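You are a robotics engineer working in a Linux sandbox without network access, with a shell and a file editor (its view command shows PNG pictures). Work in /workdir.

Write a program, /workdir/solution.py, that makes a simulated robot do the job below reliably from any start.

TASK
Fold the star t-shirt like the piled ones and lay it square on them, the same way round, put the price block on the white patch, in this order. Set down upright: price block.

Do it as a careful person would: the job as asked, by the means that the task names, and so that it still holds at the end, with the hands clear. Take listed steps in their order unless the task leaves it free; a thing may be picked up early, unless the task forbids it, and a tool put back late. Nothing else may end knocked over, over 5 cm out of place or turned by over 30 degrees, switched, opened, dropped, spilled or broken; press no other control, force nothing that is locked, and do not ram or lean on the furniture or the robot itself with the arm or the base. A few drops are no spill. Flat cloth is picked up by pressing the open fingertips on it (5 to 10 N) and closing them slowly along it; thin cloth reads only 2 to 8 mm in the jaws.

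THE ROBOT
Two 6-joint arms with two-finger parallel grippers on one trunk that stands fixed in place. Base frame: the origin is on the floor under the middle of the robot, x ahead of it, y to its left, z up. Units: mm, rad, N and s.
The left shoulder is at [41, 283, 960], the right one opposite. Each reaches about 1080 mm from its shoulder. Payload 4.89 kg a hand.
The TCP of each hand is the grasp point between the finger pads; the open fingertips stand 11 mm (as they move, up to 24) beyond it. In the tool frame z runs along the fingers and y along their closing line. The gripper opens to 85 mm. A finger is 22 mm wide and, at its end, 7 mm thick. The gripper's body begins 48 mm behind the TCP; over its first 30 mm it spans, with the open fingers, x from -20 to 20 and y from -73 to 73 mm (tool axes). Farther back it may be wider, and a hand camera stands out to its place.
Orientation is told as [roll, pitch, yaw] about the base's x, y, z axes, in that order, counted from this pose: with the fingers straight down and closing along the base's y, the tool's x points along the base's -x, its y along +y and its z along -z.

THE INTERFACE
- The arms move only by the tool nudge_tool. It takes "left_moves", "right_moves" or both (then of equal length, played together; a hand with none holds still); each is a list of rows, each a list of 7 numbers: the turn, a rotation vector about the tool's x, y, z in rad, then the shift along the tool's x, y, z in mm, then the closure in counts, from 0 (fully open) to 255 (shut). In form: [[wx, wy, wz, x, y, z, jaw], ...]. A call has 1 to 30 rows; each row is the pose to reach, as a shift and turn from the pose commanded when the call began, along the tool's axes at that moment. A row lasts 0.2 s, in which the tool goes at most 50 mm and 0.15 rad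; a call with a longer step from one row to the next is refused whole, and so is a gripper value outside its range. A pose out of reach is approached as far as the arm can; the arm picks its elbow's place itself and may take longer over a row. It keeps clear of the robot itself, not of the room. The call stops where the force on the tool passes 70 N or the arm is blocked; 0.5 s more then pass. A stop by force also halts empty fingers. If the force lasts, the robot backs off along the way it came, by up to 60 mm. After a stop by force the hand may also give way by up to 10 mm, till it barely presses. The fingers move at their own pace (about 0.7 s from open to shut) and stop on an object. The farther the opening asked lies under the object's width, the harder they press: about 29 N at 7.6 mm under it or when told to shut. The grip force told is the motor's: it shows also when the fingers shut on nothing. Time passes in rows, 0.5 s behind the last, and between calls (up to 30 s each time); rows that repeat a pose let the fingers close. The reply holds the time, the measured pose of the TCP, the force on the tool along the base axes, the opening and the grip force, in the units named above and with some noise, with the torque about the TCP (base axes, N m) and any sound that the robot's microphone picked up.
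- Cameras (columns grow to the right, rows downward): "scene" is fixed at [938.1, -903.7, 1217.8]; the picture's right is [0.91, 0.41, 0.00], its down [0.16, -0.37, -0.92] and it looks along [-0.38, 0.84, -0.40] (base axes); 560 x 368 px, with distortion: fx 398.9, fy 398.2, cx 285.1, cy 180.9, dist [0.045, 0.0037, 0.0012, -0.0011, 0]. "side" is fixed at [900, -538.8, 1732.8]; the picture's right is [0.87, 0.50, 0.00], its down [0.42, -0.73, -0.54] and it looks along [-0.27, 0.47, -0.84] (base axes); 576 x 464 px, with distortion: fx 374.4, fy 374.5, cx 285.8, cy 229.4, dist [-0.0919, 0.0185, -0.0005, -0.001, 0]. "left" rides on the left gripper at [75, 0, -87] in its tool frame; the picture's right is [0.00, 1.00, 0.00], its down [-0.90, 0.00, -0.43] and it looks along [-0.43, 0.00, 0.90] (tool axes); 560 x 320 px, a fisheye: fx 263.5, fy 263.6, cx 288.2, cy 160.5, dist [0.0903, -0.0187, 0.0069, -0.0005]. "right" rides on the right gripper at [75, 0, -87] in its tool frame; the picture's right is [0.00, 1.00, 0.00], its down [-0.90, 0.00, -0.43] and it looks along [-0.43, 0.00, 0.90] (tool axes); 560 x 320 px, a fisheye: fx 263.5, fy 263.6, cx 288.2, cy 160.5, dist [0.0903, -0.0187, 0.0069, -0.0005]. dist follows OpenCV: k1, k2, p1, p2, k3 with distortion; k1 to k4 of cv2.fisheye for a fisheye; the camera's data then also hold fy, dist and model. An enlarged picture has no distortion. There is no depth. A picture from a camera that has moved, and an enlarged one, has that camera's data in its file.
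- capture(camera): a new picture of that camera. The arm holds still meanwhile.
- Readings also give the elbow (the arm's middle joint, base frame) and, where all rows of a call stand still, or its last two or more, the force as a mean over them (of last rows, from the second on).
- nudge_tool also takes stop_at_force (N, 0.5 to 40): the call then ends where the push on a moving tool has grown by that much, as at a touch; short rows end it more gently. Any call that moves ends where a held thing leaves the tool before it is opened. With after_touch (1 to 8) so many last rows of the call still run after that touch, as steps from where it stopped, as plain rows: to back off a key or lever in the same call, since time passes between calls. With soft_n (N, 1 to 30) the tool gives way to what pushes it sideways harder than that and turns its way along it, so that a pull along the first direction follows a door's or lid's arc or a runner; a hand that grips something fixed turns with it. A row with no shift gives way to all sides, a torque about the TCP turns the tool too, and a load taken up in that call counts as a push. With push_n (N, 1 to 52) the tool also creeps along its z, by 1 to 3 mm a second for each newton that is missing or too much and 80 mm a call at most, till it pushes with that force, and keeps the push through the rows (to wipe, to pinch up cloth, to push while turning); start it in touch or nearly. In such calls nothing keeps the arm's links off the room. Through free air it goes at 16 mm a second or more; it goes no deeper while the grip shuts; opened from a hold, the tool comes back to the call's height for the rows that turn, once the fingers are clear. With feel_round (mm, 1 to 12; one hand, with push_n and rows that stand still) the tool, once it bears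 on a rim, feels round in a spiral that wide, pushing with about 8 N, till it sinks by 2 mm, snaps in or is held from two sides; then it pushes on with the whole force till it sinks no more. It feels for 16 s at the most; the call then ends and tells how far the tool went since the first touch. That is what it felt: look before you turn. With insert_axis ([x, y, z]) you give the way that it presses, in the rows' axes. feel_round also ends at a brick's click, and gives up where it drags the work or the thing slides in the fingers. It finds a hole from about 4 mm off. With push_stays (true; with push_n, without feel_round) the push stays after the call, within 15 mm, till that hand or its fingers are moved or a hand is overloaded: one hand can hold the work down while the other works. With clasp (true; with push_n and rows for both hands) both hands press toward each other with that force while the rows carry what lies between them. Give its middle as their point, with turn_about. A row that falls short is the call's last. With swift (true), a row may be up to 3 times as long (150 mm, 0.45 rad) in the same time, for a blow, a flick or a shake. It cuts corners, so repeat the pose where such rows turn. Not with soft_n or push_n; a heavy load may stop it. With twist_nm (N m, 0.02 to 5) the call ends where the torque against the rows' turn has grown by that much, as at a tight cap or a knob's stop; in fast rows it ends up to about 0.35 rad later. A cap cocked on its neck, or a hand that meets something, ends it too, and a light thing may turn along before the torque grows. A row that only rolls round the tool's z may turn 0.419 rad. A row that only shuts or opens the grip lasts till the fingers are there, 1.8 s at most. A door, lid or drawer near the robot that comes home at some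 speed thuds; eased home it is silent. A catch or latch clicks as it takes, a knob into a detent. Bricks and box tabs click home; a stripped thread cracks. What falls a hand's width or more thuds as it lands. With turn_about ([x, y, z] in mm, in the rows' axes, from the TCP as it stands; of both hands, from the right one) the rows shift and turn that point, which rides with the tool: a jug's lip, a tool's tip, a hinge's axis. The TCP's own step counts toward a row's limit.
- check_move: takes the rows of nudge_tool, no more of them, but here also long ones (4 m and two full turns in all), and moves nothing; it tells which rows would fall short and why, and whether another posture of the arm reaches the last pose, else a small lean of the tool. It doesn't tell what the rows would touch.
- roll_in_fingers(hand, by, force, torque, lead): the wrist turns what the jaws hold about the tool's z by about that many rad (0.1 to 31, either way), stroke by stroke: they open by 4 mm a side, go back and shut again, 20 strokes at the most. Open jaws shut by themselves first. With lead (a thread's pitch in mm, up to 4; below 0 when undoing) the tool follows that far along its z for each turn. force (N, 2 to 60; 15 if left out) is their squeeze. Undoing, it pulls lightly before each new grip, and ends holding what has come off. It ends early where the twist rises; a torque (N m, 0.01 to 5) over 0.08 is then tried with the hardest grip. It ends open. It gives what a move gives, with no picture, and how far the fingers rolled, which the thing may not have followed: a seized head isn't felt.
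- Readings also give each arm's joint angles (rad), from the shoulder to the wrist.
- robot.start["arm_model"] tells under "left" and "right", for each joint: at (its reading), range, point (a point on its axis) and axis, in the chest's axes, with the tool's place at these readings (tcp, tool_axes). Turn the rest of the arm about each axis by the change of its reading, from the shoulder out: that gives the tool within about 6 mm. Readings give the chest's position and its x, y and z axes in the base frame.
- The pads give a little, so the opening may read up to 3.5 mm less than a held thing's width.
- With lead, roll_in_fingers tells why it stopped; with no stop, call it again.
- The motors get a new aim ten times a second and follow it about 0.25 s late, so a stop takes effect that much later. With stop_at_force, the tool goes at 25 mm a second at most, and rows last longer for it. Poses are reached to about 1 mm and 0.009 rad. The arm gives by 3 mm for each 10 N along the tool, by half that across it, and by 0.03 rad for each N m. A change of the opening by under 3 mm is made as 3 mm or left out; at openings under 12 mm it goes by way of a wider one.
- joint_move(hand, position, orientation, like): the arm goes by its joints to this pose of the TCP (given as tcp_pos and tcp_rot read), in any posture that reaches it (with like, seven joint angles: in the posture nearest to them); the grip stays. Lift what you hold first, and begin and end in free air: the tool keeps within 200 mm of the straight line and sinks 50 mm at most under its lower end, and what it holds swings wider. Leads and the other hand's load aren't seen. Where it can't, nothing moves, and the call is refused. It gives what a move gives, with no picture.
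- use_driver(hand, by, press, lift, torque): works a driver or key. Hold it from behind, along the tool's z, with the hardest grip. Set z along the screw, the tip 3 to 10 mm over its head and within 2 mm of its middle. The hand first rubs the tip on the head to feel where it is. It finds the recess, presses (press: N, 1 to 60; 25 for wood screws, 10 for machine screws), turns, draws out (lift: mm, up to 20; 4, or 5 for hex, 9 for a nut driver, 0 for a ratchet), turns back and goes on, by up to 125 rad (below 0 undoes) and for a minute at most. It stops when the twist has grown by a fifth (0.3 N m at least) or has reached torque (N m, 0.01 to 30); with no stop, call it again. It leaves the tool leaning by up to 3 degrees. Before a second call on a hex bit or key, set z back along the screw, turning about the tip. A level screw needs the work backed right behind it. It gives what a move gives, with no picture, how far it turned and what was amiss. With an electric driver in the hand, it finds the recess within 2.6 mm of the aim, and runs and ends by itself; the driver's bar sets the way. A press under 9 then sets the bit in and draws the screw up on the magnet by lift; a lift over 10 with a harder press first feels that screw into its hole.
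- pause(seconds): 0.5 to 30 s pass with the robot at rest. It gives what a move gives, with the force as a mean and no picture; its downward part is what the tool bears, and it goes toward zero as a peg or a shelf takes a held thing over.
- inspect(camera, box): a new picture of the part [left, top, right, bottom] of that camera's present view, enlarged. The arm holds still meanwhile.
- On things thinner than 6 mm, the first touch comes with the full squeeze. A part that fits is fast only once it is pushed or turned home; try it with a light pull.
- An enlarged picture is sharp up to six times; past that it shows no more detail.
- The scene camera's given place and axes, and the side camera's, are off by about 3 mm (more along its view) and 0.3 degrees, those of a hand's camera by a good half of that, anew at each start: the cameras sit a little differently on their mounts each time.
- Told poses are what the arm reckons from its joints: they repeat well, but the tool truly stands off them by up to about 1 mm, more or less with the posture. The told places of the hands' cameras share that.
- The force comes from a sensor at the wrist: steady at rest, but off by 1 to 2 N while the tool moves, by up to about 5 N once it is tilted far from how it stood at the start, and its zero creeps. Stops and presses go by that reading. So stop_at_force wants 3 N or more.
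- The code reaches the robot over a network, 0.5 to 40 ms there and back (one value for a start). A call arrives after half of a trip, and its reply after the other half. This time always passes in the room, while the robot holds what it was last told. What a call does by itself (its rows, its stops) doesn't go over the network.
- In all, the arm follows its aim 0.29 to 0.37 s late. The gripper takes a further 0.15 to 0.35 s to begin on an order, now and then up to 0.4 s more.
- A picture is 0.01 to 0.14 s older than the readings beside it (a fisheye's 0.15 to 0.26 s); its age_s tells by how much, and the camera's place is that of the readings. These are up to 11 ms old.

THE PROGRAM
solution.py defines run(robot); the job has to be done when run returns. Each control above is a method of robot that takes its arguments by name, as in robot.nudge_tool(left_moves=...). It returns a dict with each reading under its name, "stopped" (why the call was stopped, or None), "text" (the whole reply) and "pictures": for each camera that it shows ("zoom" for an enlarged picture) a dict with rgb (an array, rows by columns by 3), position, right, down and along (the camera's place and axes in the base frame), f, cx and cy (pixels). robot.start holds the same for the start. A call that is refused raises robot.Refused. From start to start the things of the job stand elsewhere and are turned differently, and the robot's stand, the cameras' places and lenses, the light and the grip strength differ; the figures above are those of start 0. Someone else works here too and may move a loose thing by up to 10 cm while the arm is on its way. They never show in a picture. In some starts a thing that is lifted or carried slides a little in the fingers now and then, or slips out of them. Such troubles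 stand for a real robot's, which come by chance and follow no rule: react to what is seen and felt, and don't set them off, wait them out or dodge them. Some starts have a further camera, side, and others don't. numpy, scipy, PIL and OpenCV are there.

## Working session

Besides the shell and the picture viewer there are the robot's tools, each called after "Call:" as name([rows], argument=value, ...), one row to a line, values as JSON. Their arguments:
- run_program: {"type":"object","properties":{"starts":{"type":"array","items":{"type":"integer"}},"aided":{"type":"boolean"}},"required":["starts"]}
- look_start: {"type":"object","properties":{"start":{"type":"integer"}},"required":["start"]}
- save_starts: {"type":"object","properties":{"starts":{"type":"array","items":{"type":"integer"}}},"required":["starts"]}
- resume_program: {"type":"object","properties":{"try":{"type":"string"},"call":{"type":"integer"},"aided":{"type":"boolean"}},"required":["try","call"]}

Start 0 reads:
t: 0.0
left_tcp_pos: [515.1, 221.5, 1106.2]
left_tcp_rot: [0.0, 0.0, 0.0]
left_wrist_force: [0.0, 0.0, 0.0]
left_moment: [0.0, 0.0, 0.0]
left_finger_gap: 85.3
left_gripper_force: 0.1
left_joint angles: [0.138, -0.03, 0.0, 1.693, 1.663, 1.571, 0.138]
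left_elbow: [47.0, 415.0, 1385.0]
right_tcp_pos: [536.8, -161.4, 1055.3]
right_tcp_rot: [0.0, 0.0, 0.0]
right_wrist_force: [0.0, 0.0, 0.0]
right_moment: [0.0, 0.0, 0.0]
right_finger_gap: 85.3
right_gripper_force: 0.1
right_joint angles: [0.248, 0.101, 0.0, 1.689, 1.791, 1.571, 0.248]
right_elbow: [100.1, -403.0, 1383.0]
chest position: [-0.1, 0.1, 960.0]
chest axes: [[1.0, 0.0, 0.0], [0.0, 1.0, 0.0], [0.0, 0.0, 1.0]]
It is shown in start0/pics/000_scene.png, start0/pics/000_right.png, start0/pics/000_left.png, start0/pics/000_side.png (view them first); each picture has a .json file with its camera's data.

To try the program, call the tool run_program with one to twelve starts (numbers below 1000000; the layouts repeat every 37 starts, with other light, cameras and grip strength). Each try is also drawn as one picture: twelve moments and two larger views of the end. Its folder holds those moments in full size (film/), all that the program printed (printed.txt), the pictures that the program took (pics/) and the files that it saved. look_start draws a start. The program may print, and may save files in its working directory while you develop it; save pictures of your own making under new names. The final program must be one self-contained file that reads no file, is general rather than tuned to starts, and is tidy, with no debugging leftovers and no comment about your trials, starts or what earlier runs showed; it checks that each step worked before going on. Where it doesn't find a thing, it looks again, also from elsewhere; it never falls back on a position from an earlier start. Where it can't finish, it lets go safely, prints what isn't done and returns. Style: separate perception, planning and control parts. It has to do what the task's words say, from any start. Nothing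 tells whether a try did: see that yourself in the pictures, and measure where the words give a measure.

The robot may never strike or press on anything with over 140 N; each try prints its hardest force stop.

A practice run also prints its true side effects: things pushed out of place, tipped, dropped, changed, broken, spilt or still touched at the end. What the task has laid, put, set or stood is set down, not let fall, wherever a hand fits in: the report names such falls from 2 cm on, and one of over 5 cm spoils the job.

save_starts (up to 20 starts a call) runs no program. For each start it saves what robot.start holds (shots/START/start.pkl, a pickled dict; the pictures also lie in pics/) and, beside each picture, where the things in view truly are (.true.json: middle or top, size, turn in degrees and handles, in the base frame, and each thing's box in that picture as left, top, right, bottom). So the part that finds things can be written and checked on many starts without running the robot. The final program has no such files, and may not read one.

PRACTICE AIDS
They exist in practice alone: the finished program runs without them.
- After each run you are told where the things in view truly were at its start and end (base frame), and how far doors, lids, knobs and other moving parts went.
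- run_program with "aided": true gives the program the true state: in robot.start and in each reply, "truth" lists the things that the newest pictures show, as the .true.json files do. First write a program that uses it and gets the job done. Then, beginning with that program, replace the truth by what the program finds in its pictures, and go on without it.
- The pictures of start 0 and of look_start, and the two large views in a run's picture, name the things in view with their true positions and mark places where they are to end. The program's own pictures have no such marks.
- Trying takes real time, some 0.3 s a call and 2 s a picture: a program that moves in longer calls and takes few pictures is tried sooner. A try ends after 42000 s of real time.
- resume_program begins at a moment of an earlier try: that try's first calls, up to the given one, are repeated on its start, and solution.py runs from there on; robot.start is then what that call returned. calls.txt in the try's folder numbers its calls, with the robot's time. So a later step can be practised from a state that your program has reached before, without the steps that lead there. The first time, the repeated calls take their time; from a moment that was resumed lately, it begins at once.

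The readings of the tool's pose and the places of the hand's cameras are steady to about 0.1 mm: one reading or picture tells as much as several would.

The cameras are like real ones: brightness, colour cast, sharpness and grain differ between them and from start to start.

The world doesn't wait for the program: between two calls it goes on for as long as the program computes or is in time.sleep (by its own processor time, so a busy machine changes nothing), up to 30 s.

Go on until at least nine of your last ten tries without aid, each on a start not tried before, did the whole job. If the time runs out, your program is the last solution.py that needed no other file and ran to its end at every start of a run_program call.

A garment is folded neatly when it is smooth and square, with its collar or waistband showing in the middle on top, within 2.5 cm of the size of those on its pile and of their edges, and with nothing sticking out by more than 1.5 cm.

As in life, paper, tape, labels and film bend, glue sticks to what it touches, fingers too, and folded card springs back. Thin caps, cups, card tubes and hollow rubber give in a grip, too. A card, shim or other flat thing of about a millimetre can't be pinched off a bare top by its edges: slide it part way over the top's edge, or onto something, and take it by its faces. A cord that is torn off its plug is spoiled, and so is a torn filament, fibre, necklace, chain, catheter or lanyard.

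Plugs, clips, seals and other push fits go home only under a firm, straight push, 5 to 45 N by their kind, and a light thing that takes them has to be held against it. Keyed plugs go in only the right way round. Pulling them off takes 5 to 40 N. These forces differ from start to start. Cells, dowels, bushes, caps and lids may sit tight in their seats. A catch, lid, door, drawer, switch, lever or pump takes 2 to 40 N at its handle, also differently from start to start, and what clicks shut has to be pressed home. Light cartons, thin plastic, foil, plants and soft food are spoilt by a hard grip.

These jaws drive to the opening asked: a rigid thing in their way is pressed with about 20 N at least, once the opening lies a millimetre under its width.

```bash
cd /workdir; ls -laR . | head -50; cat start0/pics/*.json; nproc; python3 -c "import cv2,scipy,numpy;print(cv2.__version__,scipy.__version__,numpy.__version__)"
```

```text
.:
total 16
drwxr-xr-x  4 agent agent 4096 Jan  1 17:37 .
drwxr-xr-x 22 root  root  4096 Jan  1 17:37 ..
drwxr-xr-x  2 agent agent 4096 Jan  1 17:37 pics
drwxr-xr-x  3 agent agent 4096 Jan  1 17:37 start0

./pics:
total 8
drwxr-xr-x 2 agent agent 4096 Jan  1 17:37 .
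drwxr-xr-x 4 agent agent 4096 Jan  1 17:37 ..

./start0:
total 12
drwxr-xr-x 3 agent agent 4096 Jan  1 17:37 .
drwxr-xr-x 4 agent agent 4096 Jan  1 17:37 ..
drwxr-xr-x 2 agent agent 4096 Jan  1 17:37 pics

./start0/pics:
total 1232
drwxr-xr-x 2 agent agent   4096 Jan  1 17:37 .
drwxr-xr-x 3 agent agent   4096 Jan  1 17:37 ..
-rw-r--r-- 1 agent agent    270 Jan  1  1970 000_left.json
-rw-r--r-- 1 agent agent 257069 Jan  1  1970 000_left.png
-rw-r--r-- 1 agent agent    271 Jan  1  1970 000_right.json
-rw-r--r-- 1 agent agent 264171 Jan  1  1970 000_right.png
-rw-r--r-- 1 agent agent    271 Jan  1  1970 000_scene.json
-rw-r--r-- 1 agent agent 316661 Jan  1  1970 000_scene.png
-rw-r--r-- 1 agent agent    274 Jan  1  1970 000_side.json
-rw-r--r-- 1 agent agent 391419 Jan  1  1970 000_side.png
{"position": [440.2, 222.1, 1192.7], "right": [0.0006, 1.0, 0.0021], "down": [0.9027, -0.0014, 0.4304], "along": [0.4304, 0.0016, -0.9027], "f": 263.5, "cx": 288.2, "cy": 160.5, "fy": 263.6, "dist": [0.0903, -0.0187, 0.0069, -0.0005], "model": "fisheye", "age_s": 0.251}{"position": [460.6, -161.1, 1142.3], "right": [0.0006, 1.0, 0.0023], "down": [0.9026, -0.0016, 0.4306], "along": [0.4306, 0.0017, -0.9026], "f": 263.5, "cx": 288.2, "cy": 160.5, "fy": 263.6, "dist": [0.0903, -0.0187, 0.0069, -0.0005], "model": "fisheye", "age_s": 0.219}{"position": [938.1, -903.7, 1217.8], "right": [0.9121, 0.41, 0.0], "down": [0.1647, -0.3664, -0.9158], "along": [-0.3754, 0.8353, -0.4017], "f": 398.9, "cx": 285.1, "cy": 180.9, "fy": 398.2, "dist": [0.045, 0.0037, 0.0012, -0.0011, 0], "model": "radial", "age_s": 0.028}{"position": [900.0, -538.8, 1732.8], "right": [0.8674, 0.4975, 0.0], "down": [0.418, -0.7288, -0.5423], "along": [-0.2698, 0.4704, -0.8402], "f": 374.4, "cx": 285.8, "cy": 229.4, "fy": 374.5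, "dist": [-0.0919, 0.0185, -0.0005, -0.001, 0], "model": "radial", "age_s": 0.039}2
4.12.0 1.16.1 2.3.5
```

View /workdir/start0/pics/000_scene.png

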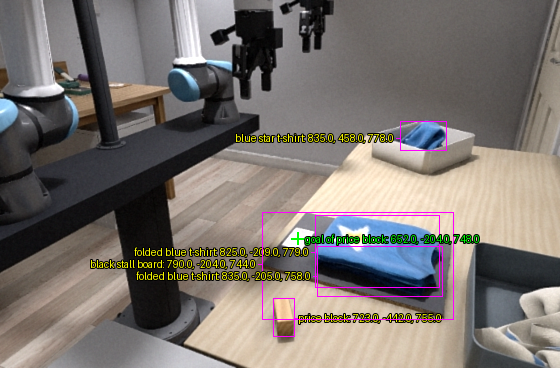

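View /workdir/start0/pics/000_side.png

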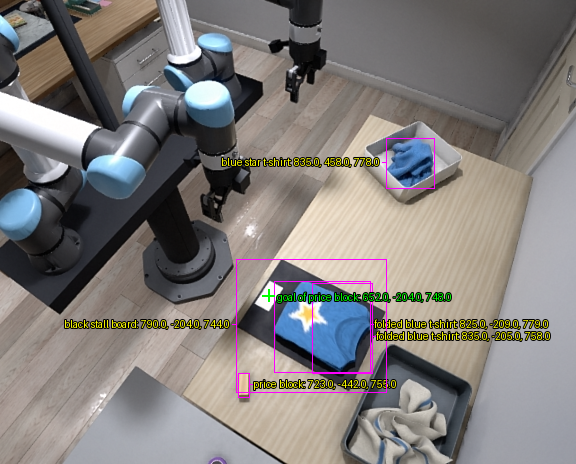

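View /workdir/start0/pics/000_left.png

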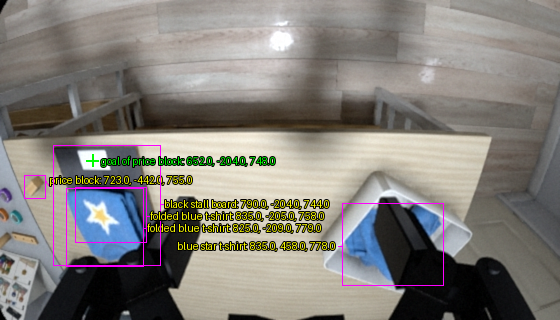

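View /workdir/start0/pics/000_right.png

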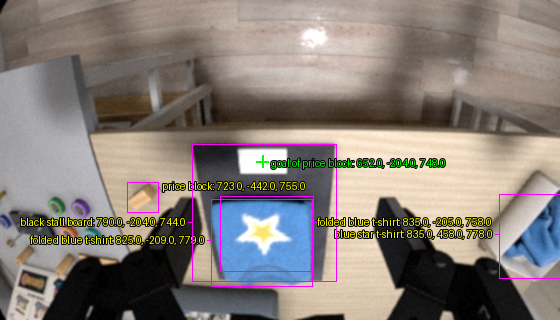

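Call:
save_starts(starts=[0,1,2,3,4,5,6,7,8,9,10,11,12,13,14,15,16,17,18,19])

```text
shots/0: start.pkl, pics/000_scene.true.json, pics/000_right.true.json, pics/000_left.true.json, pics/000_side.true.json
shots/1: start.pkl, pics/000_scene.true.json, pics/000_right.true.json, pics/000_left.true.json, pics/000_side.true.json
shots/2: start.pkl, pics/000_scene.true.json, pics/000_right.true.json, pics/000_left.true.json, pics/000_side.true.json
shots/3: start.pkl, pics/000_scene.true.json, pics/000_right.true.json, pics/000_left.true.json, pics/000_side.true.json
shots/4: start.pkl, pics/000_scene.true.json, pics/000_right.true.json, pics/000_left.true.json, pics/000_side.true.json
shots/5: start.pkl, pics/000_scene.true.json, pics/000_right.true.json, pics/000_left.true.json, pics/000_side.true.json
shots/6: start.pkl, pics/000_scene.true.json, pics/000_right.true.json, pics/000_left.true.json, pics/000_side.true.json
shots/7: start.pkl, pics/000_scene.true.json, pics/000_right.true.json, pics/000_left.true.json, pics/000_side.true.json
shots/8: start.pkl, pics/000_scene.true.json, pics/000_right.true.json, pics/000_left.true.json, pics/000_side.true.json
shots/9: start.pkl, pics/000_scene.true.json, pics/000_right.true.json, pics/000_left.true.json, pics/000_side.true.json
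shots/10: start.pkl, pics/000_scene.true.json, pics/000_right.true.json, pics/000_left.true.json, pics/000_side.true.json
shots/11: start.pkl, pics/000_scene.true.json, pics/000_right.true.json, pics/000_left.true.json, pics/000_side.true.json
shots/12: start.pkl, pics/000_scene.true.json, pics/000_right.true.json, pics/000_left.true.json, pics/000_side.true.json
shots/13: start.pkl, pics/000_scene.true.json, pics/000_right.true.json, pics/000_left.true.json, pics/000_side.true.json
shots/14: start.pkl, pics/000_scene.true.json, pics/000_right.true.json, pics/000_left.true.json, pics/000_side.true.json
shots/15: start.pkl, pics/000_scene.true.json, pics/000_right.true.json, pics/000_left.true.json, pics/000_side.true.json
shots/16: start.pkl, pics/000_scene.true.json, pics/000_right.true.json, pics/000_left.true.json, pics/000_side.true.json
shots/17: start.pkl, pics/000_scene.true.json, pics/000_right.true.json, pics/000_left.true.json, pics/000_side.true.json
shots/18: start.pkl, pics/000_scene.true.json, pics/000_right.true.json, pics/000_left.true.json, pics/000_side.true.json
shots/19: start.pkl, pics/000_scene.true.json, pics/000_right.true.json, pics/000_left.true.json, pics/000_side.true.json
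```

```bash
cd /workdir; ls shots shots/0 shots/0/pics; cat shots/0/pics/000_side.true.json; free -g; pip list 2>/dev/null
```

```text
shots:
0
1
10
11
12
13
14
15
16
17
18
19
2
3
4
5
6
7
8
9

shots/0:
pics
start.pkl

shots/0/pics:
000_left.json
000_left.png
000_left.true.json
000_right.json
000_right.png
000_right.true.json
000_scene.json
000_scene.png
000_scene.true.json
000_side.json
000_side.png
000_side.true.json
{"time_s": 0.0, "things": [{"name": "blue star t-shirt", "centre": [835.0, 458.0, 778.0], "corners": [[750.0, 526.0, 757.0], [775.0, 367.0, 753.0], [895.0, 365.0, 755.0], [848.0, 566.0, 749.0]], "top_z": 864.0, "own_corners": [[775.0, 491.0, 746.0], [824.0, 464.0, 745.0], [816.0, 362.0, 745.0], [822.0, 558.0, 749.0]], "lies_open": 0.21, "neck": [912.0, 412.0, 745.0], "box": [386, 138, 434, 188]}, {"name": "price block", "centre": [723.0, -442.0, 755.0], "size": [52.0, 26.0, 30.0], "yaw": 123.0, "tilt": 0, "foot_top_z": [740.0, 770.0], "box": [238, 373, 249, 397]}, {"name": "white patch", "top": [652.0, -204.0, 748.0], "size": [80.0, 45.0], "yaw": -90.0}, {"name": "folded blue t-shirt", "centre": [825.0, -209.0, 779.0], "size": [189.0, 229.0, 21.0], "yaw": -89.0, "tilt": 0, "foot_top_z": [769.0, 790.0], "box": [274, 281, 370, 372]}, {"name": "black stall board", "centre": [790.0, -204.0, 744.0], "size": [240.0, 335.0, 8.0], "yaw": -90.0, "tilt": 0, "foot_top_z": [740.0, 748.0], "box": [236, 259, 386, 392]}, {"name": "folded blue t-shirt", "centre": [835.0, -205.0, 758.0], "size": [189.0, 229.0, 21.0], "yaw": -91.0, "tilt": 0, "foot_top_z": [746.0, 770.0], "box": [312, 283, 372, 373]}]}               total        used        free      shared  buff/cache   available
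Mem:               3           0           3           0           0           3
Swap:              0           0           0
```

Call:
save_starts(starts=[20,21,22,23,24,25,26,27,28,29,30,31,32,33,34,35,36])

```text
shots/20: start.pkl, pics/000_scene.true.json, pics/000_right.true.json, pics/000_left.true.json, pics/000_side.true.json
shots/21: start.pkl, pics/000_scene.true.json, pics/000_right.true.json, pics/000_left.true.json, pics/000_side.true.json
shots/22: start.pkl, pics/000_scene.true.json, pics/000_right.true.json, pics/000_left.true.json, pics/000_side.true.json
shots/23: start.pkl, pics/000_scene.true.json, pics/000_right.true.json, pics/000_left.true.json, pics/000_side.true.json
shots/24: start.pkl, pics/000_scene.true.json, pics/000_right.true.json, pics/000_left.true.json, pics/000_side.true.json
shots/25: start.pkl, pics/000_scene.true.json, pics/000_right.true.json, pics/000_left.true.json, pics/000_side.true.json
shots/26: start.pkl, pics/000_scene.true.json, pics/000_right.true.json, pics/000_left.true.json, pics/000_side.true.json
shots/27: start.pkl, pics/000_scene.true.json, pics/000_right.true.json, pics/000_left.true.json, pics/000_side.true.json
shots/28: start.pkl, pics/000_scene.true.json, pics/000_right.true.json, pics/000_left.true.json, pics/000_side.true.json
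shots/29: start.pkl, pics/000_scene.true.json, pics/000_right.true.json, pics/000_left.true.json, pics/000_side.true.json
shots/30: start.pkl, pics/000_scene.true.json, pics/000_right.true.json, pics/000_left.true.json, pics/000_side.true.json
shots/31: start.pkl, pics/000_scene.true.json, pics/000_right.true.json, pics/000_left.true.json, pics/000_side.true.json
shots/32: start.pkl, pics/000_scene.true.json, pics/000_right.true.json, pics/000_left.true.json, pics/000_side.true.json
shots/33: start.pkl, pics/000_scene.true.json, pics/000_right.true.json, pics/000_left.true.json, pics/000_side.true.json
shots/34: start.pkl, pics/000_scene.true.json, pics/000_right.true.json, pics/000_left.true.json, pics/000_side.true.json
shots/35: start.pkl, pics/000_scene.true.json, pics/000_right.true.json, pics/000_left.true.json, pics/000_side.true.json
shots/36: start.pkl, pics/000_scene.true.json, pics/000_right.true.json, pics/000_left.true.json, pics/000_side.true.json
```

```bash
cd /workdir; which gcc g++ cc python3 clang; python3 -V; python3 - <<'E'
import pickle,numpy as np
s=pickle.load(open('shots/0/start.pkl','rb'))
for k,v in s.items():
    if k=='pictures':
        for c,p in v.items(): print(c,{a:(b if a!='rgb' else b.shape) for a,b in p.items()})
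    else: print(k,v)
import pkgutil
print([m.name for m in pkgutil.iter_modules() if 'site-packages' in str(m.module_finder) or 'dist-packages' in str(m.module_finder)])
E
```

```text
/bin/python3
Python 3.13.15
stopped None
text t: 0.0
left_tcp_pos: [515.1, 221.5, 1106.2]
left_tcp_rot: [0.0, 0.0, 0.0]
left_wrist_force: [0.0, 0.0, 0.0]
left_moment: [0.0, 0.0, 0.0]
left_finger_gap: 85.3
left_gripper_force: 0.1
left_joint angles: [0.138, -0.03, 0.0, 1.693, 1.663, 1.571, 0.138]
left_elbow: [47.0, 415.0, 1385.0]
right_tcp_pos: [536.8, -161.4, 1055.3]
right_tcp_rot: [0.0, 0.0, 0.0]
right_wrist_force: [0.0, 0.0, 0.0]
right_moment: [0.0, 0.0, 0.0]
right_finger_gap: 85.3
right_gripper_force: 0.1
right_joint angles: [0.248, 0.101, 0.0, 1.689, 1.791, 1.571, 0.248]
right_elbow: [100.1, -403.0, 1383.0]
chest position: [-0.1, 0.1, 960.0]
chest axes: [[1.0, 0.0, 0.0], [0.0, 1.0, 0.0], [0.0, 0.0, 1.0]]
t 0.0
left_tcp_pos [515.1, 221.5, 1106.2]
left_tcp_rot [0.0, 0.0, 0.0]
left_wrist_force [0.0, 0.0, 0.0]
left_moment [0.0, 0.0, 0.0]
left_finger_gap 85.3
left_gripper_force 0.1
left_joint angles [0.138, -0.03, 0.0, 1.693, 1.663, 1.571, 0.138]
left_elbow [47.0, 415.0, 1385.0]
right_tcp_pos [536.8, -161.4, 1055.3]
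right_tcp_rot [0.0, 0.0, 0.0]
right_wrist_force [0.0, 0.0, 0.0]
right_moment [0.0, 0.0, 0.0]
right_finger_gap 85.3
right_gripper_force 0.1
right_joint angles [0.248, 0.101, 0.0, 1.689, 1.791, 1.571, 0.248]
right_elbow [100.1, -403.0, 1383.0]
chest position [-0.1, 0.1, 960.0]
chest axes [[1.0, 0.0, 0.0], [0.0, 1.0, 0.0], [0.0, 0.0, 1.0]]
scene {'position': array([ 938.1, -903.7, 1217.8]), 'right': array([0.9121, 0.41  , 0.    ]), 'down': array([ 0.1647, -0.3664, -0.9158]), 'along': array([-0.3754,  0.8353, -0.4017]), 'f': 398.9, 'cx': 285.1, 'cy': 180.9, 'fy': 398.2, 'dist': array([ 0.045 ,  0.0037,  0.0012, -0.0011,  0.    ]), 'model': 'radial', 'age_s': 0.028, 'rgb': (368, 560, 3)}
right {'position': array([ 460.6, -161.1, 1142.3]), 'right': array([6.0e-04, 1.0e+00, 2.3e-03]), 'down': array([ 0.9026, -0.0016,  0.4306]), 'along': array([ 0.4306,  0.0017, -0.9026]), 'f': 263.5, 'cx': 288.2, 'cy': 160.5, 'fy': 263.6, 'dist': array([ 0.0903, -0.0187,  0.0069, -0.0005]), 'model': 'fisheye', 'age_s': 0.219, 'rgb': (320, 560, 3)}
left {'position': array([ 440.2,  222.1, 1192.7]), 'right': array([6.0e-04, 1.0e+00, 2.1e-03]), 'down': array([ 0.9027, -0.0014,  0.4304]), 'along': array([ 0.4304,  0.0016, -0.9027]), 'f': 263.5, 'cx': 288.2, 'cy': 160.5, 'fy': 263.6, 'dist': array([ 0.0903, -0.0187,  0.0069, -0.0005]), 'model': 'fisheye', 'age_s': 0.251, 'rgb': (320, 560, 3)}
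side {'position': array([ 900. , -538.8, 1732.8]), 'right': array([0.8674, 0.4975, 0.    ]), 'down': array([ 0.418 , -0.7288, -0.5423]), 'along': array([-0.2698,  0.4704, -0.8402]), 'f': 374.4, 'cx': 285.8, 'cy': 229.4, 'fy': 374.5, 'dist': array([-0.0919,  0.0185, -0.0005, -0.001 ,  0.    ]), 'model': 'radial', 'age_s': 0.039, 'rgb': (464, 576, 3)}
arm_model {'left': {'at': [0.13806, -0.02915, 0.0, 1.69262, 1.66365, 1.5708, 0.1384], 'range': [[-2.96706, 2.96706], [-1.65806, 1.95477], [0.0, 0.0], [0.03491, 2.86234], [-1.15192, 4.76475], [-2.96706, 2.96706], [-3.05433, 3.05433]], 'point': [[60.0, 420.0, 0.0], [41.0, 283.3, 0.0], [41.0, 283.3, 0.0], [46.8, 414.8, 424.8], [433.4, 361.0, 388.5], [415.9, 235.3, 388.5], [515.0, 221.5, 288.5]], 'axis': [[0.0, 0.0, -1.0], [0.1376, 0.9905, 0.0], [0.0, 0.0, 0.0], [0.1376, 0.9905, 0.0], [-0.1376, -0.9905, 0.0], [0.9905, -0.1376, 0.0001], [-0.0001, 0.0, 1.0]], 'slides': [False, False, False, False, False, False, False], 'tcp': [515.0, 221.5, 146.5], 'tool_axes': [[-1.0, -0.0004, -0.0001], [-0.0004, 1.0, 0.0], [0.0001, 0.0, -1.0]]}, 'right': {'at': [0.24731, 0.1014, 0.0, 1.68896, 1.79071, 1.5708, 0.24731], 'range': [[-2.96706, 2.96706], [-1.65806, 1.95477], [0.0, 0.0], [0.03491, 2.86234], [-1.15192, 4.76475], [-2.96706, 2.96706], [-3.05433, 3.05433]], 'point': [[60.0, -420.0, 0.0], [26.2, -286.2, 0.0], [26.2, -286.2, 0.0], [100.0, -402.7, 422.8], [471.0, -309.1, 337.4], [439.9, -185.9, 337.4], [536.9, -161.4, 237.5]], 'axis': [[0.0, 0.0, 1.0], [-0.2447, 0.9696, 0.0], [0.0, 0.0, 0.0], [-0.2447, 0.9696, 0.0], [0.2447, -0.9696, 0.0], [-0.9696, -0.2447, -0.0002], [0.0002, 0.0001, -1.0]], 'slides': [False, False, False, False, False, False, False], 'tcp': [536.9, -161.4, 95.4], 'tool_axes': [[-1.0, 0.0, -0.0002], [0.0, 1.0, 0.0001], [0.0002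, 0.0001, -1.0]]}}
['OpenGL', 'PIL', 'absl', 'etils', 'fsspec', 'glfw', 'importlib_resources', 'mujoco', 'numpy', 'scipy', 'typing_extensions', 'zipp']which: no gcc in (/usr/local/sbin:/usr/local/bin:/usr/sbin:/usr/bin:/sbin:/bin)
which: no g++ in (/usr/local/sbin:/usr/local/bin:/usr/sbin:/usr/bin:/sbin:/bin)
which: no cc in (/usr/local/sbin:/usr/local/bin:/usr/sbin:/usr/bin:/sbin:/bin)
which: no clang in (/usr/local/sbin:/usr/local/bin:/usr/sbin:/usr/bin:/sbin:/bin)
```

```bash
cd /workdir; mkdir -p tmp; python3 - <<'E'
import pickle,numpy as np,json,glob,cv2
import mujoco; print(mujoco.__version__)
for i in range(37):
    th={}
    for f in glob.glob(f'shots/{i}/pics/*.true.json'):
        for t in json.load(open(f))['things']:
            th[(t['name'],tuple(t.get('centre',t.get('top',[]))))]=t
    s=pickle.load(open(f'shots/{i}/start.pkl','rb'))
    print('---',i,list(s['pictures']),s['chest position'],s['pictures']['scene']['position'], s['pictures'].get('side',{}).get('position'))
    for k,t in sorted(th.items()):
        print('  ',t['name'],t.get('centre',t.get('top')),t.get('size'),t.get('yaw'),t.get('lies_open',''),t.get('foot_top_z',''))
E
```

```text
3.10.0
--- 0 ['scene', 'right', 'left', 'side'] [-0.1, 0.1, 960.0] [ 938.1 -903.7 1217.8] [ 900.  -538.8 1732.8]
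   black stall board [790.0, -204.0, 744.0] [240.0, 335.0, 8.0] -90.0  [740.0, 748.0]
   blue star t-shirt [835.0, 458.0, 778.0] None None 0.21 
   folded blue t-shirt [825.0, -209.0, 779.0] [189.0, 229.0, 21.0] -89.0  [769.0, 790.0]
   folded blue t-shirt [835.0, -205.0, 758.0] [189.0, 229.0, 21.0] -91.0  [746.0, 770.0]
   price block [723.0, -442.0, 755.0] [52.0, 26.0, 30.0] 123.0  [740.0, 770.0]
   white patch [652.0, -204.0, 748.0] [80.0, 45.0] -90.0  
--- 1 ['scene', 'right', 'left', 'side'] [0.1, -0.2, 960.0] [1028.6  834.2 1166.3] [1218.6  782.  1831. ]
   black stall board [886.0, -323.0, 744.0] [240.0, 335.0, 8.0] -89.0  [740.0, 748.0]
   blue star t-shirt [900.0, 373.0, 778.0] None None 0.21 
   price block [833.0, -511.0, 755.0] [52.0, 26.0, 30.0] 90.0  [740.0, 770.0]
   white patch [748.0, -326.0, 748.0] [80.0, 45.0] -89.0  
--- 2 ['scene', 'right', 'left', 'side'] [-0.1, -0.0, 960.1] [ 980.  -835.9 1318. ] [1033.3  759.  1453.6]
   black stall board [792.0, -203.0, 744.0] [240.0, 335.0, 8.0] -92.0  [740.0, 748.0]
   blue star t-shirt [855.0, 419.0, 778.0] None None 0.21 
   folded blue t-shirt [826.0, -209.0, 779.0] [189.0, 229.0, 21.0] -91.0  [769.0, 790.0]
   folded blue t-shirt [836.0, -207.0, 758.0] [189.0, 229.0, 21.0] -94.0  [746.0, 770.0]
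   price block [712.0, -428.0, 755.0] [52.0, 26.0, 30.0] 123.0  [740.0, 770.0]
   white patch [654.0, -197.0, 748.0] [80.0, 45.0] -92.0  
   white tub [850.0, 414.0, 780.0] [270.0, 220.0, 80.0] -70.0  [740.0, 820.0]
--- 3 ['scene', 'right', 'left', 'side'] [0.1, -0.0, 959.9] [ 182.1 -849.1 1171.9] [ 998.  -791.8 1424.7]
   black stall board [793.0, -270.0, 744.0] [240.0, 335.0, 8.0] -88.0  [740.0, 748.0]
   blue star t-shirt [885.0, 386.0, 778.0] None None 0.2 
   folded blue t-shirt [828.0, -273.0, 779.0] [189.0, 229.0, 21.0] -86.0  [769.0, 790.0]
   folded blue t-shirt [840.0, -267.0, 758.0] [189.0, 229.0, 21.0] -89.0  [746.0, 770.0]
   price block [701.0, -462.0, 755.0] [52.0, 26.0, 30.0] 96.0  [740.0, 770.0]
   white patch [656.0, -275.0, 748.0] [80.0, 45.0] -88.0  
--- 4 ['scene', 'right', 'left', 'side'] [0.1, 0.0, 960.1] [1040.9  864.3 1142.9] [1195.9  709.3 1927.7]
   black stall board [836.0, -268.0, 744.0] [240.0, 335.0, 8.0] -89.0  [740.0, 748.0]
   blue star t-shirt [850.0, 315.0, 778.0] None None 0.2 
   folded blue t-shirt [871.0, -272.0, 779.0] [189.0, 229.0, 21.0] -87.0  [769.0, 790.0]
   folded blue t-shirt [882.0, -267.0, 758.0] [189.0, 229.0, 21.0] -90.0  [746.0, 770.0]
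   price block [784.0, -497.0, 755.0] [52.0, 26.0, 30.0] 84.0  [740.0, 770.0]
   white patch [699.0, -272.0, 748.0] [80.0, 45.0] -89.0  
   white tub [846.0, 309.0, 780.0] [270.0, 220.0, 80.0] -62.0  [740.0, 820.0]
--- 5 ['scene', 'right', 'left', 'side'] [-0.0, 0.1, 959.8] [ 320.5  931.9 1118.2] [ 934.9 -570.4 1703.9]
   black stall board [842.0, -204.0, 744.0] [240.0, 335.0, 8.0] -92.0  [740.0, 748.0]
   blue star t-shirt [823.0, 370.0, 778.0] None None 0.21 
   folded blue t-shirt [877.0, -210.0, 779.0] [189.0, 229.0, 21.0] -91.0  [769.0, 790.0]
   folded blue t-shirt [887.0, -207.0, 758.0] [189.0, 229.0, 21.0] -93.0  [746.0, 770.0]
   price block [764.0, -429.0, 755.0] [52.0, 26.0, 30.0] 62.0  [740.0, 770.0]
   white patch [705.0, -199.0, 748.0] [80.0, 45.0] -92.0  
   white tub [816.0, 368.0, 780.0] [270.0, 220.0, 80.0] -104.0  [740.0, 820.0]
--- 6 ['scene', 'right', 'left', 'side'] [-0.1, 0.0, 960.0] [ 755.9 1326.9 1180.8] [ 766.5  636.1 1688.7]
   black stall board [737.0, -213.0, 744.0] [240.0, 335.0, 8.0] -92.0  [740.0, 748.0]
   blue star t-shirt [768.0, 381.0, 778.0] None None 0.21 
   folded blue t-shirt [772.0, -219.0, 779.0] [189.0, 229.0, 21.0] -91.0  [769.0, 790.0]
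   folded blue t-shirt [782.0, -217.0, 758.0] [189.0, 229.0, 21.0] -94.0  [746.0, 770.0]
   price block [656.0, -409.0, 755.0] [52.0, 26.0, 30.0] 91.0  [740.0, 770.0]
   white patch [600.0, -208.0, 748.0] [80.0, 45.0] -92.0  
--- 7 ['scene', 'right', 'left', 'side'] [-0.1, 0.1, 959.9] [ 169.9 -729.5 1279.5] [ 894.  -699.7 1471.5]
   black stall board [791.0, -137.0, 744.0] [240.0, 335.0, 8.0] -89.0  [740.0, 748.0]
   blue star t-shirt [743.0, 419.0, 778.0] None None 0.21 
   folded blue t-shirt [826.0, -141.0, 779.0] [189.0, 229.0, 21.0] -88.0  [769.0, 790.0]
   folded blue t-shirt [837.0, -136.0, 758.0] [189.0, 229.0, 21.0] -90.0  [746.0, 770.0]
   price block [723.0, -347.0, 755.0] [52.0, 26.0, 30.0] 93.0  [740.0, 770.0]
   white patch [654.0, -140.0, 748.0] [80.0, 45.0] -89.0  
   white tub [737.0, 415.0, 780.0] [270.0, 220.0, 80.0] -88.0  [740.0, 820.0]
--- 8 ['scene', 'right', 'left', 'side'] [-0.1, -0.1, 960.1] [ 104.6 1318.2 1296.9] [1221.9  212.8 1532.2]
   black stall board [692.0, 415.0, 744.0] [240.0, 335.0, 8.0] -44.0  [740.0, 748.0]
   blue star t-shirt [244.0, 865.0, 778.0] None None 0.21 
   folded blue t-shirt [720.0, 437.0, 779.0] [189.0, 229.0, 21.0] -43.0  [769.0, 790.0]
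   folded blue t-shirt [724.0, 447.0, 758.0] [189.0, 229.0, 21.0] -46.0  [746.0, 770.0]
   price block [858.0, 215.0, 755.0] [52.0, 26.0, 30.0] 113.0  [740.0, 770.0]
   white patch [596.0, 317.0, 748.0] [80.0, 45.0] -44.0  
   white tub [241.0, 859.0, 780.0] [270.0, 220.0, 80.0] -58.0  [740.0, 820.0]
--- 9 ['scene', 'right', 'left', 'side'] [0.1, -0.0, 959.9] [ 326.8  880.7 1092.9] [ 461.8  505.2 1733.8]
   black stall board [695.0, -328.0, 744.0] [240.0, 335.0, 8.0] -92.0  [740.0, 748.0]
   blue star t-shirt [674.0, 297.0, 778.0] None None 0.21 
   folded blue t-shirt [730.0, -334.0, 779.0] [189.0, 229.0, 21.0] -91.0  [769.0, 790.0]
   folded blue t-shirt [740.0, -332.0, 758.0] [189.0, 229.0, 21.0] -93.0  [746.0, 770.0]
   grey tub [999.0, -420.0, 780.0] [270.0, 220.0, 80.0] -90.0  [740.0, 820.0]
   price block [586.0, -536.0, 755.0] [52.0, 26.0, 30.0] 58.0  [740.0, 770.0]
   tea towel [1004.0, -437.0, 767.0] None None 0.23 
   white patch [558.0, -324.0, 748.0] [80.0, 45.0] -92.0  
   white tub [667.0, 295.0, 780.0] [270.0, 220.0, 80.0] -102.0  [740.0, 820.0]
--- 10 ['scene', 'right', 'left', 'side'] [0.0, 0.1, 959.9] [  62.3  822.3 1144.3] [1074.1 -844.4 1849.8]
   black stall board [747.0, -210.0, 744.0] [240.0, 335.0, 8.0] -89.0  [740.0, 748.0]
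   blue star t-shirt [840.0, 475.0, 778.0] None None 0.21 
   folded blue t-shirt [782.0, -214.0, 779.0] [189.0, 229.0, 21.0] -88.0  [769.0, 790.0]
   folded blue t-shirt [792.0, -209.0, 758.0] [189.0, 229.0, 21.0] -90.0  [746.0, 770.0]
   price block [631.0, -420.0, 755.0] [52.0, 26.0, 30.0] 59.0  [740.0, 770.0]
   white patch [609.0, -213.0, 748.0] [80.0, 45.0] -89.0  
--- 11 ['scene', 'right', 'left', 'side'] [-0.1, 0.0, 960.0] [-129.7 1091.2 1456.8] [ 912.7 -637.  1542.9]
   black stall board [699.0, -170.0, 744.0] [240.0, 335.0, 8.0] -90.0  [740.0, 748.0]
   blue star t-shirt [785.0, 418.0, 778.0] None None 0.21 
   folded blue t-shirt [734.0, -174.0, 779.0] [189.0, 229.0, 21.0] -89.0  [769.0, 790.0]
   folded blue t-shirt [744.0, -170.0, 758.0] [189.0, 229.0, 21.0] -91.0  [746.0, 770.0]
   price block [631.0, -388.0, 755.0] [52.0, 26.0, 30.0] 78.0  [740.0, 770.0]
   white patch [562.0, -170.0, 748.0] [80.0, 45.0] -90.0  
   white tub [778.0, 415.0, 780.0] [270.0, 220.0, 80.0] -92.0  [740.0, 820.0]
--- 12 ['scene', 'right', 'left', 'side'] [0.1, -0.1, 960.0] [1110.5 1089.9 1327.9] [ 960.5 -376.  1627. ]
   blue star t-shirt [784.0, 744.0, 778.0] None None 0.21 
   price block [754.0, -101.0, 755.0] [52.0, 26.0, 30.0] 71.0  [740.0, 770.0]
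   white patch [660.0, 117.0, 748.0] [80.0, 45.0] -91.0  
--- 13 ['scene', 'right', 'left', 'side'] [-0.0, -0.1, 959.8] [ 863.  1026.3 1108.4] [ 964.3 -541.1 1656. ]
   black stall board [849.0, -170.0, 744.0] [240.0, 335.0, 8.0] -90.0  [740.0, 748.0]
   blue star t-shirt [830.0, 491.0, 778.0] None None 0.21 
   folded blue t-shirt [884.0, -175.0, 779.0] [189.0, 229.0, 21.0] -89.0  [769.0, 790.0]
   folded blue t-shirt [894.0, -171.0, 758.0] [189.0, 229.0, 21.0] -91.0  [746.0, 770.0]
   price block [772.0, -360.0, 755.0] [52.0, 26.0, 30.0] 99.0  [740.0, 770.0]
   white patch [712.0, -170.0, 748.0] [80.0, 45.0] -90.0  
   white tub [825.0, 486.0, 780.0] [270.0, 220.0, 80.0] -73.0  [740.0, 820.0]
--- 14 ['scene', 'right', 'left', 'side'] [-0.1, -0.1, 960.0] [ 242.   826.3 1086.7] [1134.2 -957.8 1809.9]
   blue star t-shirt [911.0, 331.0, 778.0] None None 0.21 
   price block [843.0, -475.0, 755.0] [52.0, 26.0, 30.0] 114.0  [740.0, 770.0]
   white patch [760.0, -289.0, 748.0] [80.0, 45.0] -87.0  
--- 15 ['scene', 'right', 'left', 'side'] [0.0, -0.0, 960.1] [1169.8  803.4 1124. ] [1142.3 -634.6 1585.6]
   blue star t-shirt [879.0, 302.0, 778.0] None None 0.21 
   price block [727.0, -496.0, 755.0] [52.0, 26.0, 30.0] 114.0  [740.0, 770.0]
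   white patch [699.0, -240.0, 748.0] [80.0, 45.0] -91.0  
--- 16 ['scene', 'right', 'left', 'side'] [0.0, -0.0, 960.1] [ 925.5 -827.6 1305.6] [ 939.8  785.5 1445.5]
   black stall board [743.0, -212.0, 744.0] [240.0, 335.0, 8.0] -85.0  [740.0, 748.0]
   blue star t-shirt [779.0, 353.0, 778.0] None None 0.21 
   folded blue t-shirt [778.0, -214.0, 779.0] [189.0, 229.0, 21.0] -84.0  [769.0, 790.0]
   folded blue t-shirt [790.0, -205.0, 758.0] [189.0, 229.0, 21.0] -87.0  [746.0, 770.0]
   price block [695.0, -414.0, 755.0] [52.0, 26.0, 30.0] 97.0  [740.0, 770.0]
   white patch [606.0, -222.0, 748.0] [80.0, 45.0] -85.0  
   white tub [775.0, 348.0, 780.0] [270.0, 220.0, 80.0] -68.0  [740.0, 820.0]
--- 17 ['scene', 'right', 'left', 'side'] [0.1, -0.0, 959.9] [  20.2  902.6 1085.1] [ 789.7 -672.2 1481.5]
   black stall board [742.0, -124.0, 744.0] [240.0, 335.0, 8.0] -94.0  [740.0, 748.0]
   blue star t-shirt [829.0, 508.0, 778.0] None None 0.21 
   folded blue t-shirt [777.0, -131.0, 779.0] [189.0, 229.0, 21.0] -92.0  [769.0, 790.0]
   folded blue t-shirt [787.0, -130.0, 758.0] [189.0, 229.0, 21.0] -95.0  [746.0, 770.0]
   price block [689.0, -299.0, 755.0] [52.0, 26.0, 30.0] 116.0  [740.0, 770.0]
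   white patch [605.0, -115.0, 748.0] [80.0, 45.0] -94.0  
   white tub [823.0, 504.0, 780.0] [270.0, 220.0, 80.0] -84.0  [740.0, 820.0]
--- 18 ['scene', 'right', 'left', 'side'] [-0.1, 0.0, 960.0] [1146.9 -731.1 1258.6] [1223.5  691.5 1574.3]
   blue star t-shirt [857.0, 565.0, 778.0] None None 0.21 
   price block [809.0, -322.0, 755.0] [52.0, 26.0, 30.0] 96.0  [740.0, 770.0]
   white patch [761.0, -102.0, 748.0] [80.0, 45.0] -90.0  
--- 19 ['scene', 'right', 'left', 'side'] [0.1, 0.1, 960.1] [ 196.2  860.3 1253.8] [ 984.9 -471.2 1703.2]
   black stall board [846.0, -139.0, 744.0] [240.0, 335.0, 8.0] -90.0  [740.0, 748.0]
   blue star t-shirt [917.0, 440.0, 778.0] None None 0.2 
   folded blue t-shirt [881.0, -144.0, 779.0] [189.0, 229.0, 21.0] -89.0  [769.0, 790.0]
   folded blue t-shirt [891.0, -139.0, 758.0] [189.0, 229.0, 21.0] -91.0  [746.0, 770.0]
   price block [782.0, -363.0, 755.0] [52.0, 26.0, 30.0] 102.0  [740.0, 770.0]
   white patch [709.0, -140.0, 748.0] [80.0, 45.0] -90.0  
--- 20 ['scene', 'right', 'left', 'side'] [0.0, 0.2, 960.0] [ 948.  -927.8 1276. ] [ 768.8  711.1 1589.8]
   blue star t-shirt [817.0, 407.0, 778.0] None None 0.21 
   price block [748.0, -485.0, 755.0] [52.0, 26.0, 30.0] 79.0  [740.0, 770.0]
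   white patch [706.0, -277.0, 748.0] [80.0, 45.0] -86.0  
--- 21 ['scene', 'right', 'left', 'side'] [-0.1, -0.1, 960.1] [ 249.1  799.4 1124.6] [1151.2  592.7 1475.4]
   black stall board [843.0, -328.0, 744.0] [240.0, 335.0, 8.0] -89.0  [740.0, 748.0]
   blue star t-shirt [879.0, 273.0, 778.0] None None 0.21 
   folded blue t-shirt [878.0, -332.0, 779.0] [189.0, 229.0, 21.0] -88.0  [769.0, 790.0]
   folded blue t-shirt [888.0, -327.0, 758.0] [189.0, 229.0, 21.0] -90.0  [746.0, 770.0]
   price block [795.0, -500.0, 755.0] [52.0, 26.0, 30.0] 81.0  [740.0, 770.0]
   white patch [706.0, -330.0, 748.0] [80.0, 45.0] -89.0  
--- 22 ['scene', 'right', 'left', 'side'] [-0.1, -0.1, 960.0] [1162.2  835.3 1098.3] [ 914.3 -667.  1671.9]
   black stall board [845.0, -260.0, 744.0] [240.0, 335.0, 8.0] -90.0  [740.0, 748.0]
   blue star t-shirt [918.0, 445.0, 778.0] None None 0.21 
   folded blue t-shirt [880.0, -264.0, 779.0] [189.0, 229.0, 21.0] -88.0  [769.0, 790.0]
   price block [755.0, -471.0, 755.0] [52.0, 26.0, 30.0] 109.0  [740.0, 770.0]
   white patch [708.0, -260.0, 748.0] [80.0, 45.0] -90.0  
--- 23 ['scene', 'right', 'left', 'side'] [0.0, 0.1, 960.0] [ 641.2 1026.4 1139.4] [ 924.1  671.8 1619.2]
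   black stall board [696.0, -175.0, 744.0] [240.0, 335.0, 8.0] -91.0  [740.0, 748.0]
   blue star t-shirt [758.0, 439.0, 778.0] None None 0.21 
   folded blue t-shirt [730.0, -180.0, 779.0] [189.0, 229.0, 21.0] -89.0  [769.0, 790.0]
   folded blue t-shirt [740.0, -177.0, 758.0] [189.0, 229.0, 21.0] -92.0  [746.0, 770.0]
   price block [626.0, -395.0, 755.0] [52.0, 26.0, 30.0] 108.0  [740.0, 770.0]
   white patch [558.0, -173.0, 748.0] [80.0, 45.0] -91.0  
   white tub [752.0, 436.0, 780.0] [270.0, 220.0, 80.0] -91.0  [740.0, 820.0]
--- 24 ['scene', 'right', 'left', 'side'] [0.2, 0.0, 960.0] [ 183.7 -780.6 1306.3] [1101.4  705.4 1437.9]
   black stall board [849.0, -270.0, 744.0] [240.0, 335.0, 8.0] -90.0  [740.0, 748.0]
   blue star t-shirt [868.0, 312.0, 778.0] None None 0.21 
   folded blue t-shirt [884.0, -275.0, 779.0] [189.0, 229.0, 21.0] -89.0  [769.0, 790.0]
   folded blue t-shirt [894.0, -271.0, 758.0] [189.0, 229.0, 21.0] -91.0  [746.0, 770.0]
   price block [779.0, -446.0, 755.0] [52.0, 26.0, 30.0] 99.0  [740.0, 770.0]
   white patch [712.0, -270.0, 748.0] [80.0, 45.0] -90.0  
--- 25 ['scene', 'right', 'left', 'side'] [-0.0, 0.1, 960.0] [1082.9 -823.4 1310.5] [1116.4 -786.8 1928.4]
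   black stall board [792.0, -242.0, 744.0] [240.0, 335.0, 8.0] -93.0  [740.0, 748.0]
   blue star t-shirt [787.0, 305.0, 778.0] None None 0.21 
   folded blue t-shirt [826.0, -248.0, 779.0] [189.0, 229.0, 21.0] -91.0  [769.0, 790.0]
   folded blue t-shirt [836.0, -247.0, 758.0] [189.0, 229.0, 21.0] -94.0  [746.0, 770.0]
   price block [764.0, -478.0, 755.0] [52.0, 26.0, 30.0] 77.0  [740.0, 770.0]
   white patch [654.0, -236.0, 748.0] [80.0, 45.0] -93.0  
   white tub [780.0, 303.0, 780.0] [270.0, 220.0, 80.0] -99.0  [740.0, 820.0]
--- 26 ['scene', 'right', 'left', 'side'] [-0.0, 0.0, 959.9] [ 106.3  768.8 1110. ] [1112.2  652.8 1502.2]
   black stall board [846.0, -245.0, 744.0] [240.0, 335.0, 8.0] -89.0  [740.0, 748.0]
   blue star t-shirt [858.0, 350.0, 778.0] None None 0.21 
   folded blue t-shirt [881.0, -250.0, 779.0] [189.0, 229.0, 21.0] -88.0  [769.0, 790.0]
   folded blue t-shirt [891.0, -245.0, 758.0] [189.0, 229.0, 21.0] -91.0  [746.0, 770.0]
   price block [792.0, -475.0, 755.0] [52.0, 26.0, 30.0] 105.0  [740.0, 770.0]
   white patch [709.0, -247.0, 748.0] [80.0, 45.0] -89.0  
   white tub [854.0, 344.0, 780.0] [270.0, 220.0, 80.0] -68.0  [740.0, 820.0]
--- 27 ['scene', 'right', 'left', 'side'] [-0.1, 0.2, 960.1] [ 882.3  841.1 1291.3] [ 912.8 -723.8 1544.8]
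   black stall board [742.0, -243.0, 744.0] [240.0, 335.0, 8.0] -87.0  [740.0, 748.0]
   blue star t-shirt [734.0, 352.0, 778.0] None None 0.21 
   folded blue t-shirt [777.0, -246.0, 779.0] [189.0, 229.0, 21.0] -85.0  [769.0, 790.0]
   folded blue t-shirt [789.0, -239.0, 758.0] [189.0, 229.0, 21.0] -88.0  [746.0, 770.0]
   price block [675.0, -465.0, 755.0] [52.0, 26.0, 30.0] 123.0  [740.0, 770.0]
   white patch [605.0, -251.0, 748.0] [80.0, 45.0] -87.0  
   white tub [728.0, 347.0, 780.0] [270.0, 220.0, 80.0] -79.0  [740.0, 820.0]
--- 28 ['scene', 'right', 'left', 'side'] [0.1, 0.0, 960.0] [ 962.1 -588.1 1335.7] [ 933.5  919.5 1547.2]
   black stall board [644.0, 46.0, 744.0] [240.0, 335.0, 8.0] -86.0  [740.0, 748.0]
   blue star t-shirt [721.0, 728.0, 778.0] None None 0.21 
   folded blue t-shirt [679.0, 44.0, 779.0] [189.0, 229.0, 21.0] -84.0  [769.0, 790.0]
   folded blue t-shirt [691.0, 52.0, 758.0] [189.0, 229.0, 21.0] -87.0  [746.0, 770.0]
   price block [597.0, -174.0, 755.0] [52.0, 26.0, 30.0] 111.0  [740.0, 770.0]
   white patch [507.0, 36.0, 748.0] [80.0, 45.0] -86.0  
   white tub [714.0, 727.0, 780.0] [270.0, 220.0, 80.0] -109.0  [740.0, 820.0]
--- 29 ['scene', 'right', 'left', 'side'] [-0.0, 0.0, 960.2] [1199.5  808.4 1299.8] [ 498.3  951.4 1880.4]
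   black stall board [890.0, -238.0, 744.0] [240.0, 335.0, 8.0] -90.0  [740.0, 748.0]
   blue star t-shirt [936.0, 398.0, 778.0] None None 0.21 
   folded blue t-shirt [925.0, -243.0, 779.0] [189.0, 229.0, 21.0] -89.0  [769.0, 790.0]
   folded blue t-shirt [935.0, -239.0, 758.0] [189.0, 229.0, 21.0] -92.0  [746.0, 770.0]
   price block [806.0, -450.0, 755.0] [52.0, 26.0, 30.0] 123.0  [740.0, 770.0]
   white patch [753.0, -237.0, 748.0] [80.0, 45.0] -90.0  
--- 30 ['scene', 'right', 'left', 'side'] [0.2, 0.2, 959.9] [ 973.3  761.1 1270.3] [ 830.6 -832.4 1470.8]
   black stall board [749.0, -320.0, 744.0] [240.0, 335.0, 8.0] -90.0  [740.0, 748.0]
   blue star t-shirt [773.0, 282.0, 778.0] None None 0.2 
   folded blue t-shirt [784.0, -324.0, 779.0] [189.0, 229.0, 21.0] -89.0  [769.0, 790.0]
   folded blue t-shirt [794.0, -320.0, 758.0] [189.0, 229.0, 21.0] -91.0  [746.0, 770.0]
   price block [663.0, -506.0, 755.0] [52.0, 26.0, 30.0] 82.0  [740.0, 770.0]
   white patch [612.0, -320.0, 748.0] [80.0, 45.0] -90.0  
   white tub [765.0, 281.0, 780.0] [270.0, 220.0, 80.0] -110.0  [740.0, 820.0]
--- 31 ['scene', 'right', 'left', 'side'] [-0.0, 0.1, 959.9] [  -6.   738.9 1189.7] [ 997.7 -567.  1638.1]
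   black stall board [744.0, -280.0, 744.0] [240.0, 335.0, 8.0] -93.0  [740.0, 748.0]
   blue star t-shirt [747.0, 349.0, 778.0] None None 0.21 
   folded blue t-shirt [779.0, -287.0, 779.0] [189.0, 229.0, 21.0] -92.0  [769.0, 790.0]
   folded blue t-shirt [789.0, -286.0, 758.0] [189.0, 229.0, 21.0] -95.0  [746.0, 770.0]
   price block [681.0, -463.0, 755.0] [52.0, 26.0, 30.0] 73.0  [740.0, 770.0]
   white patch [607.0, -273.0, 748.0] [80.0, 45.0] -93.0  
   white tub [740.0, 346.0, 780.0] [270.0, 220.0, 80.0] -95.0  [740.0, 820.0]
--- 32 ['scene', 'right', 'left', 'side'] [-0.2, 0.2, 960.0] [ 173.3 1307.6 1314. ] [1033.5   24.6 1616.7]
   black stall board [690.0, 354.0, 744.0] [240.0, 335.0, 8.0] -45.0  [740.0, 748.0]
   blue star t-shirt [244.0, 823.0, 778.0] None None 0.21 
   folded blue t-shirt [718.0, 375.0, 779.0] [189.0, 229.0, 21.0] -44.0  [769.0, 790.0]
   folded blue t-shirt [722.0, 385.0, 758.0] [189.0, 229.0, 21.0] -47.0  [746.0, 770.0]
   price block [802.0, 174.0, 755.0] [52.0, 26.0, 30.0] 129.0  [740.0, 770.0]
   white patch [592.0, 257.0, 748.0] [80.0, 45.0] -45.0  
   white tub [239.0, 818.0, 780.0] [270.0, 220.0, 80.0] -70.0  [740.0, 820.0]
--- 33 ['scene', 'right', 'left', 'side'] [-0.0, -0.0, 960.0] [ 953.2 -766.6 1274.5] [1011.1  736.1 2010.6]
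   black stall board [741.0, -185.0, 744.0] [240.0, 335.0, 8.0] -91.0  [740.0, 748.0]
   blue star t-shirt [813.0, 450.0, 778.0] None None 0.21 
   folded blue t-shirt [775.0, -190.0, 779.0] [189.0, 229.0, 21.0] -90.0  [769.0, 790.0]
   folded blue t-shirt [785.0, -187.0, 758.0] [189.0, 229.0, 21.0] -93.0  [746.0, 770.0]
   price block [635.0, -352.0, 755.0] [52.0, 26.0, 30.0] 100.0  [740.0, 770.0]
   white patch [603.0, -181.0, 748.0] [80.0, 45.0] -91.0  
   white tub [806.0, 448.0, 780.0] [270.0, 220.0, 80.0] -100.0  [740.0, 820.0]
--- 34 ['scene', 'right', 'left', 'side'] [-0.1, 0.1, 960.2] [1049.   931.2 1141.1] [1059.1  491.7 1740.2]
   blue star t-shirt [932.0, 425.0, 778.0] None None 0.21 
   price block [776.0, -417.0, 755.0] [52.0, 26.0, 30.0] 89.0  [740.0, 770.0]
   white patch [762.0, -220.0, 748.0] [80.0, 45.0] -90.0  
--- 35 ['scene', 'right', 'left', 'side'] [0.0, -0.1, 960.0] [ 870.4 1048.4 1158.7] [1015.   577.4 1732. ]
   black stall board [791.0, -141.0, 744.0] [240.0, 335.0, 8.0] -91.0  [740.0, 748.0]
   blue star t-shirt [866.0, 522.0, 778.0] None None 0.21 
   folded blue t-shirt [826.0, -146.0, 779.0] [189.0, 229.0, 21.0] -89.0  [769.0, 790.0]
   price block [757.0, -345.0, 755.0] [52.0, 26.0, 30.0] 127.0  [740.0, 770.0]
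   white patch [654.0, -140.0, 748.0] [80.0, 45.0] -91.0  
--- 36 ['scene', 'right', 'left', 'side'] [-0.0, -0.1, 959.9] [ 182.3  813.9 1202. ] [1098.7  752.1 1486.2]
   blue star t-shirt [865.0, 458.0, 778.0] None None 0.21 
   price block [827.0, -410.0, 755.0] [52.0, 26.0, 30.0] 97.0  [740.0, 770.0]
   white patch [754.0, -241.0, 748.0] [80.0, 45.0] -90.0  
   white tub [858.0, 456.0, 780.0] [270.0, 220.0, 80.0] -100.0  [740.0, 820.0]
```

```bash
cd /workdir; python3 - <<'E'
import pickle,numpy as np,json,glob,cv2
for cam in ['side','scene']:
  for b in range(0,37,12):
    ims=[]
    for i in range(b,b+12):
        try:
            s=pickle.load(open(f'shots/{i}/start.pkl','rb'))
            im=s['pictures'][cam]['rgb'][:,:,::-1].copy()
            im=cv2.resize(im,(500,400 if cam=='side' else 330))
        except Exception as e:
            im=np.zeros((400 if cam=='side' else 330,500,3),np.uint8)
        cv2.putText(im,str(i),(5,25),0,1,(0,255,255),2)
        ims.append(im)
    cv2.imwrite(f'tmp/{cam}{b}.jpg',np.vstack([np.hstack(ims[r*4:r*4+4]) for r in range(3)]))
E
```

```text
(no output)
```

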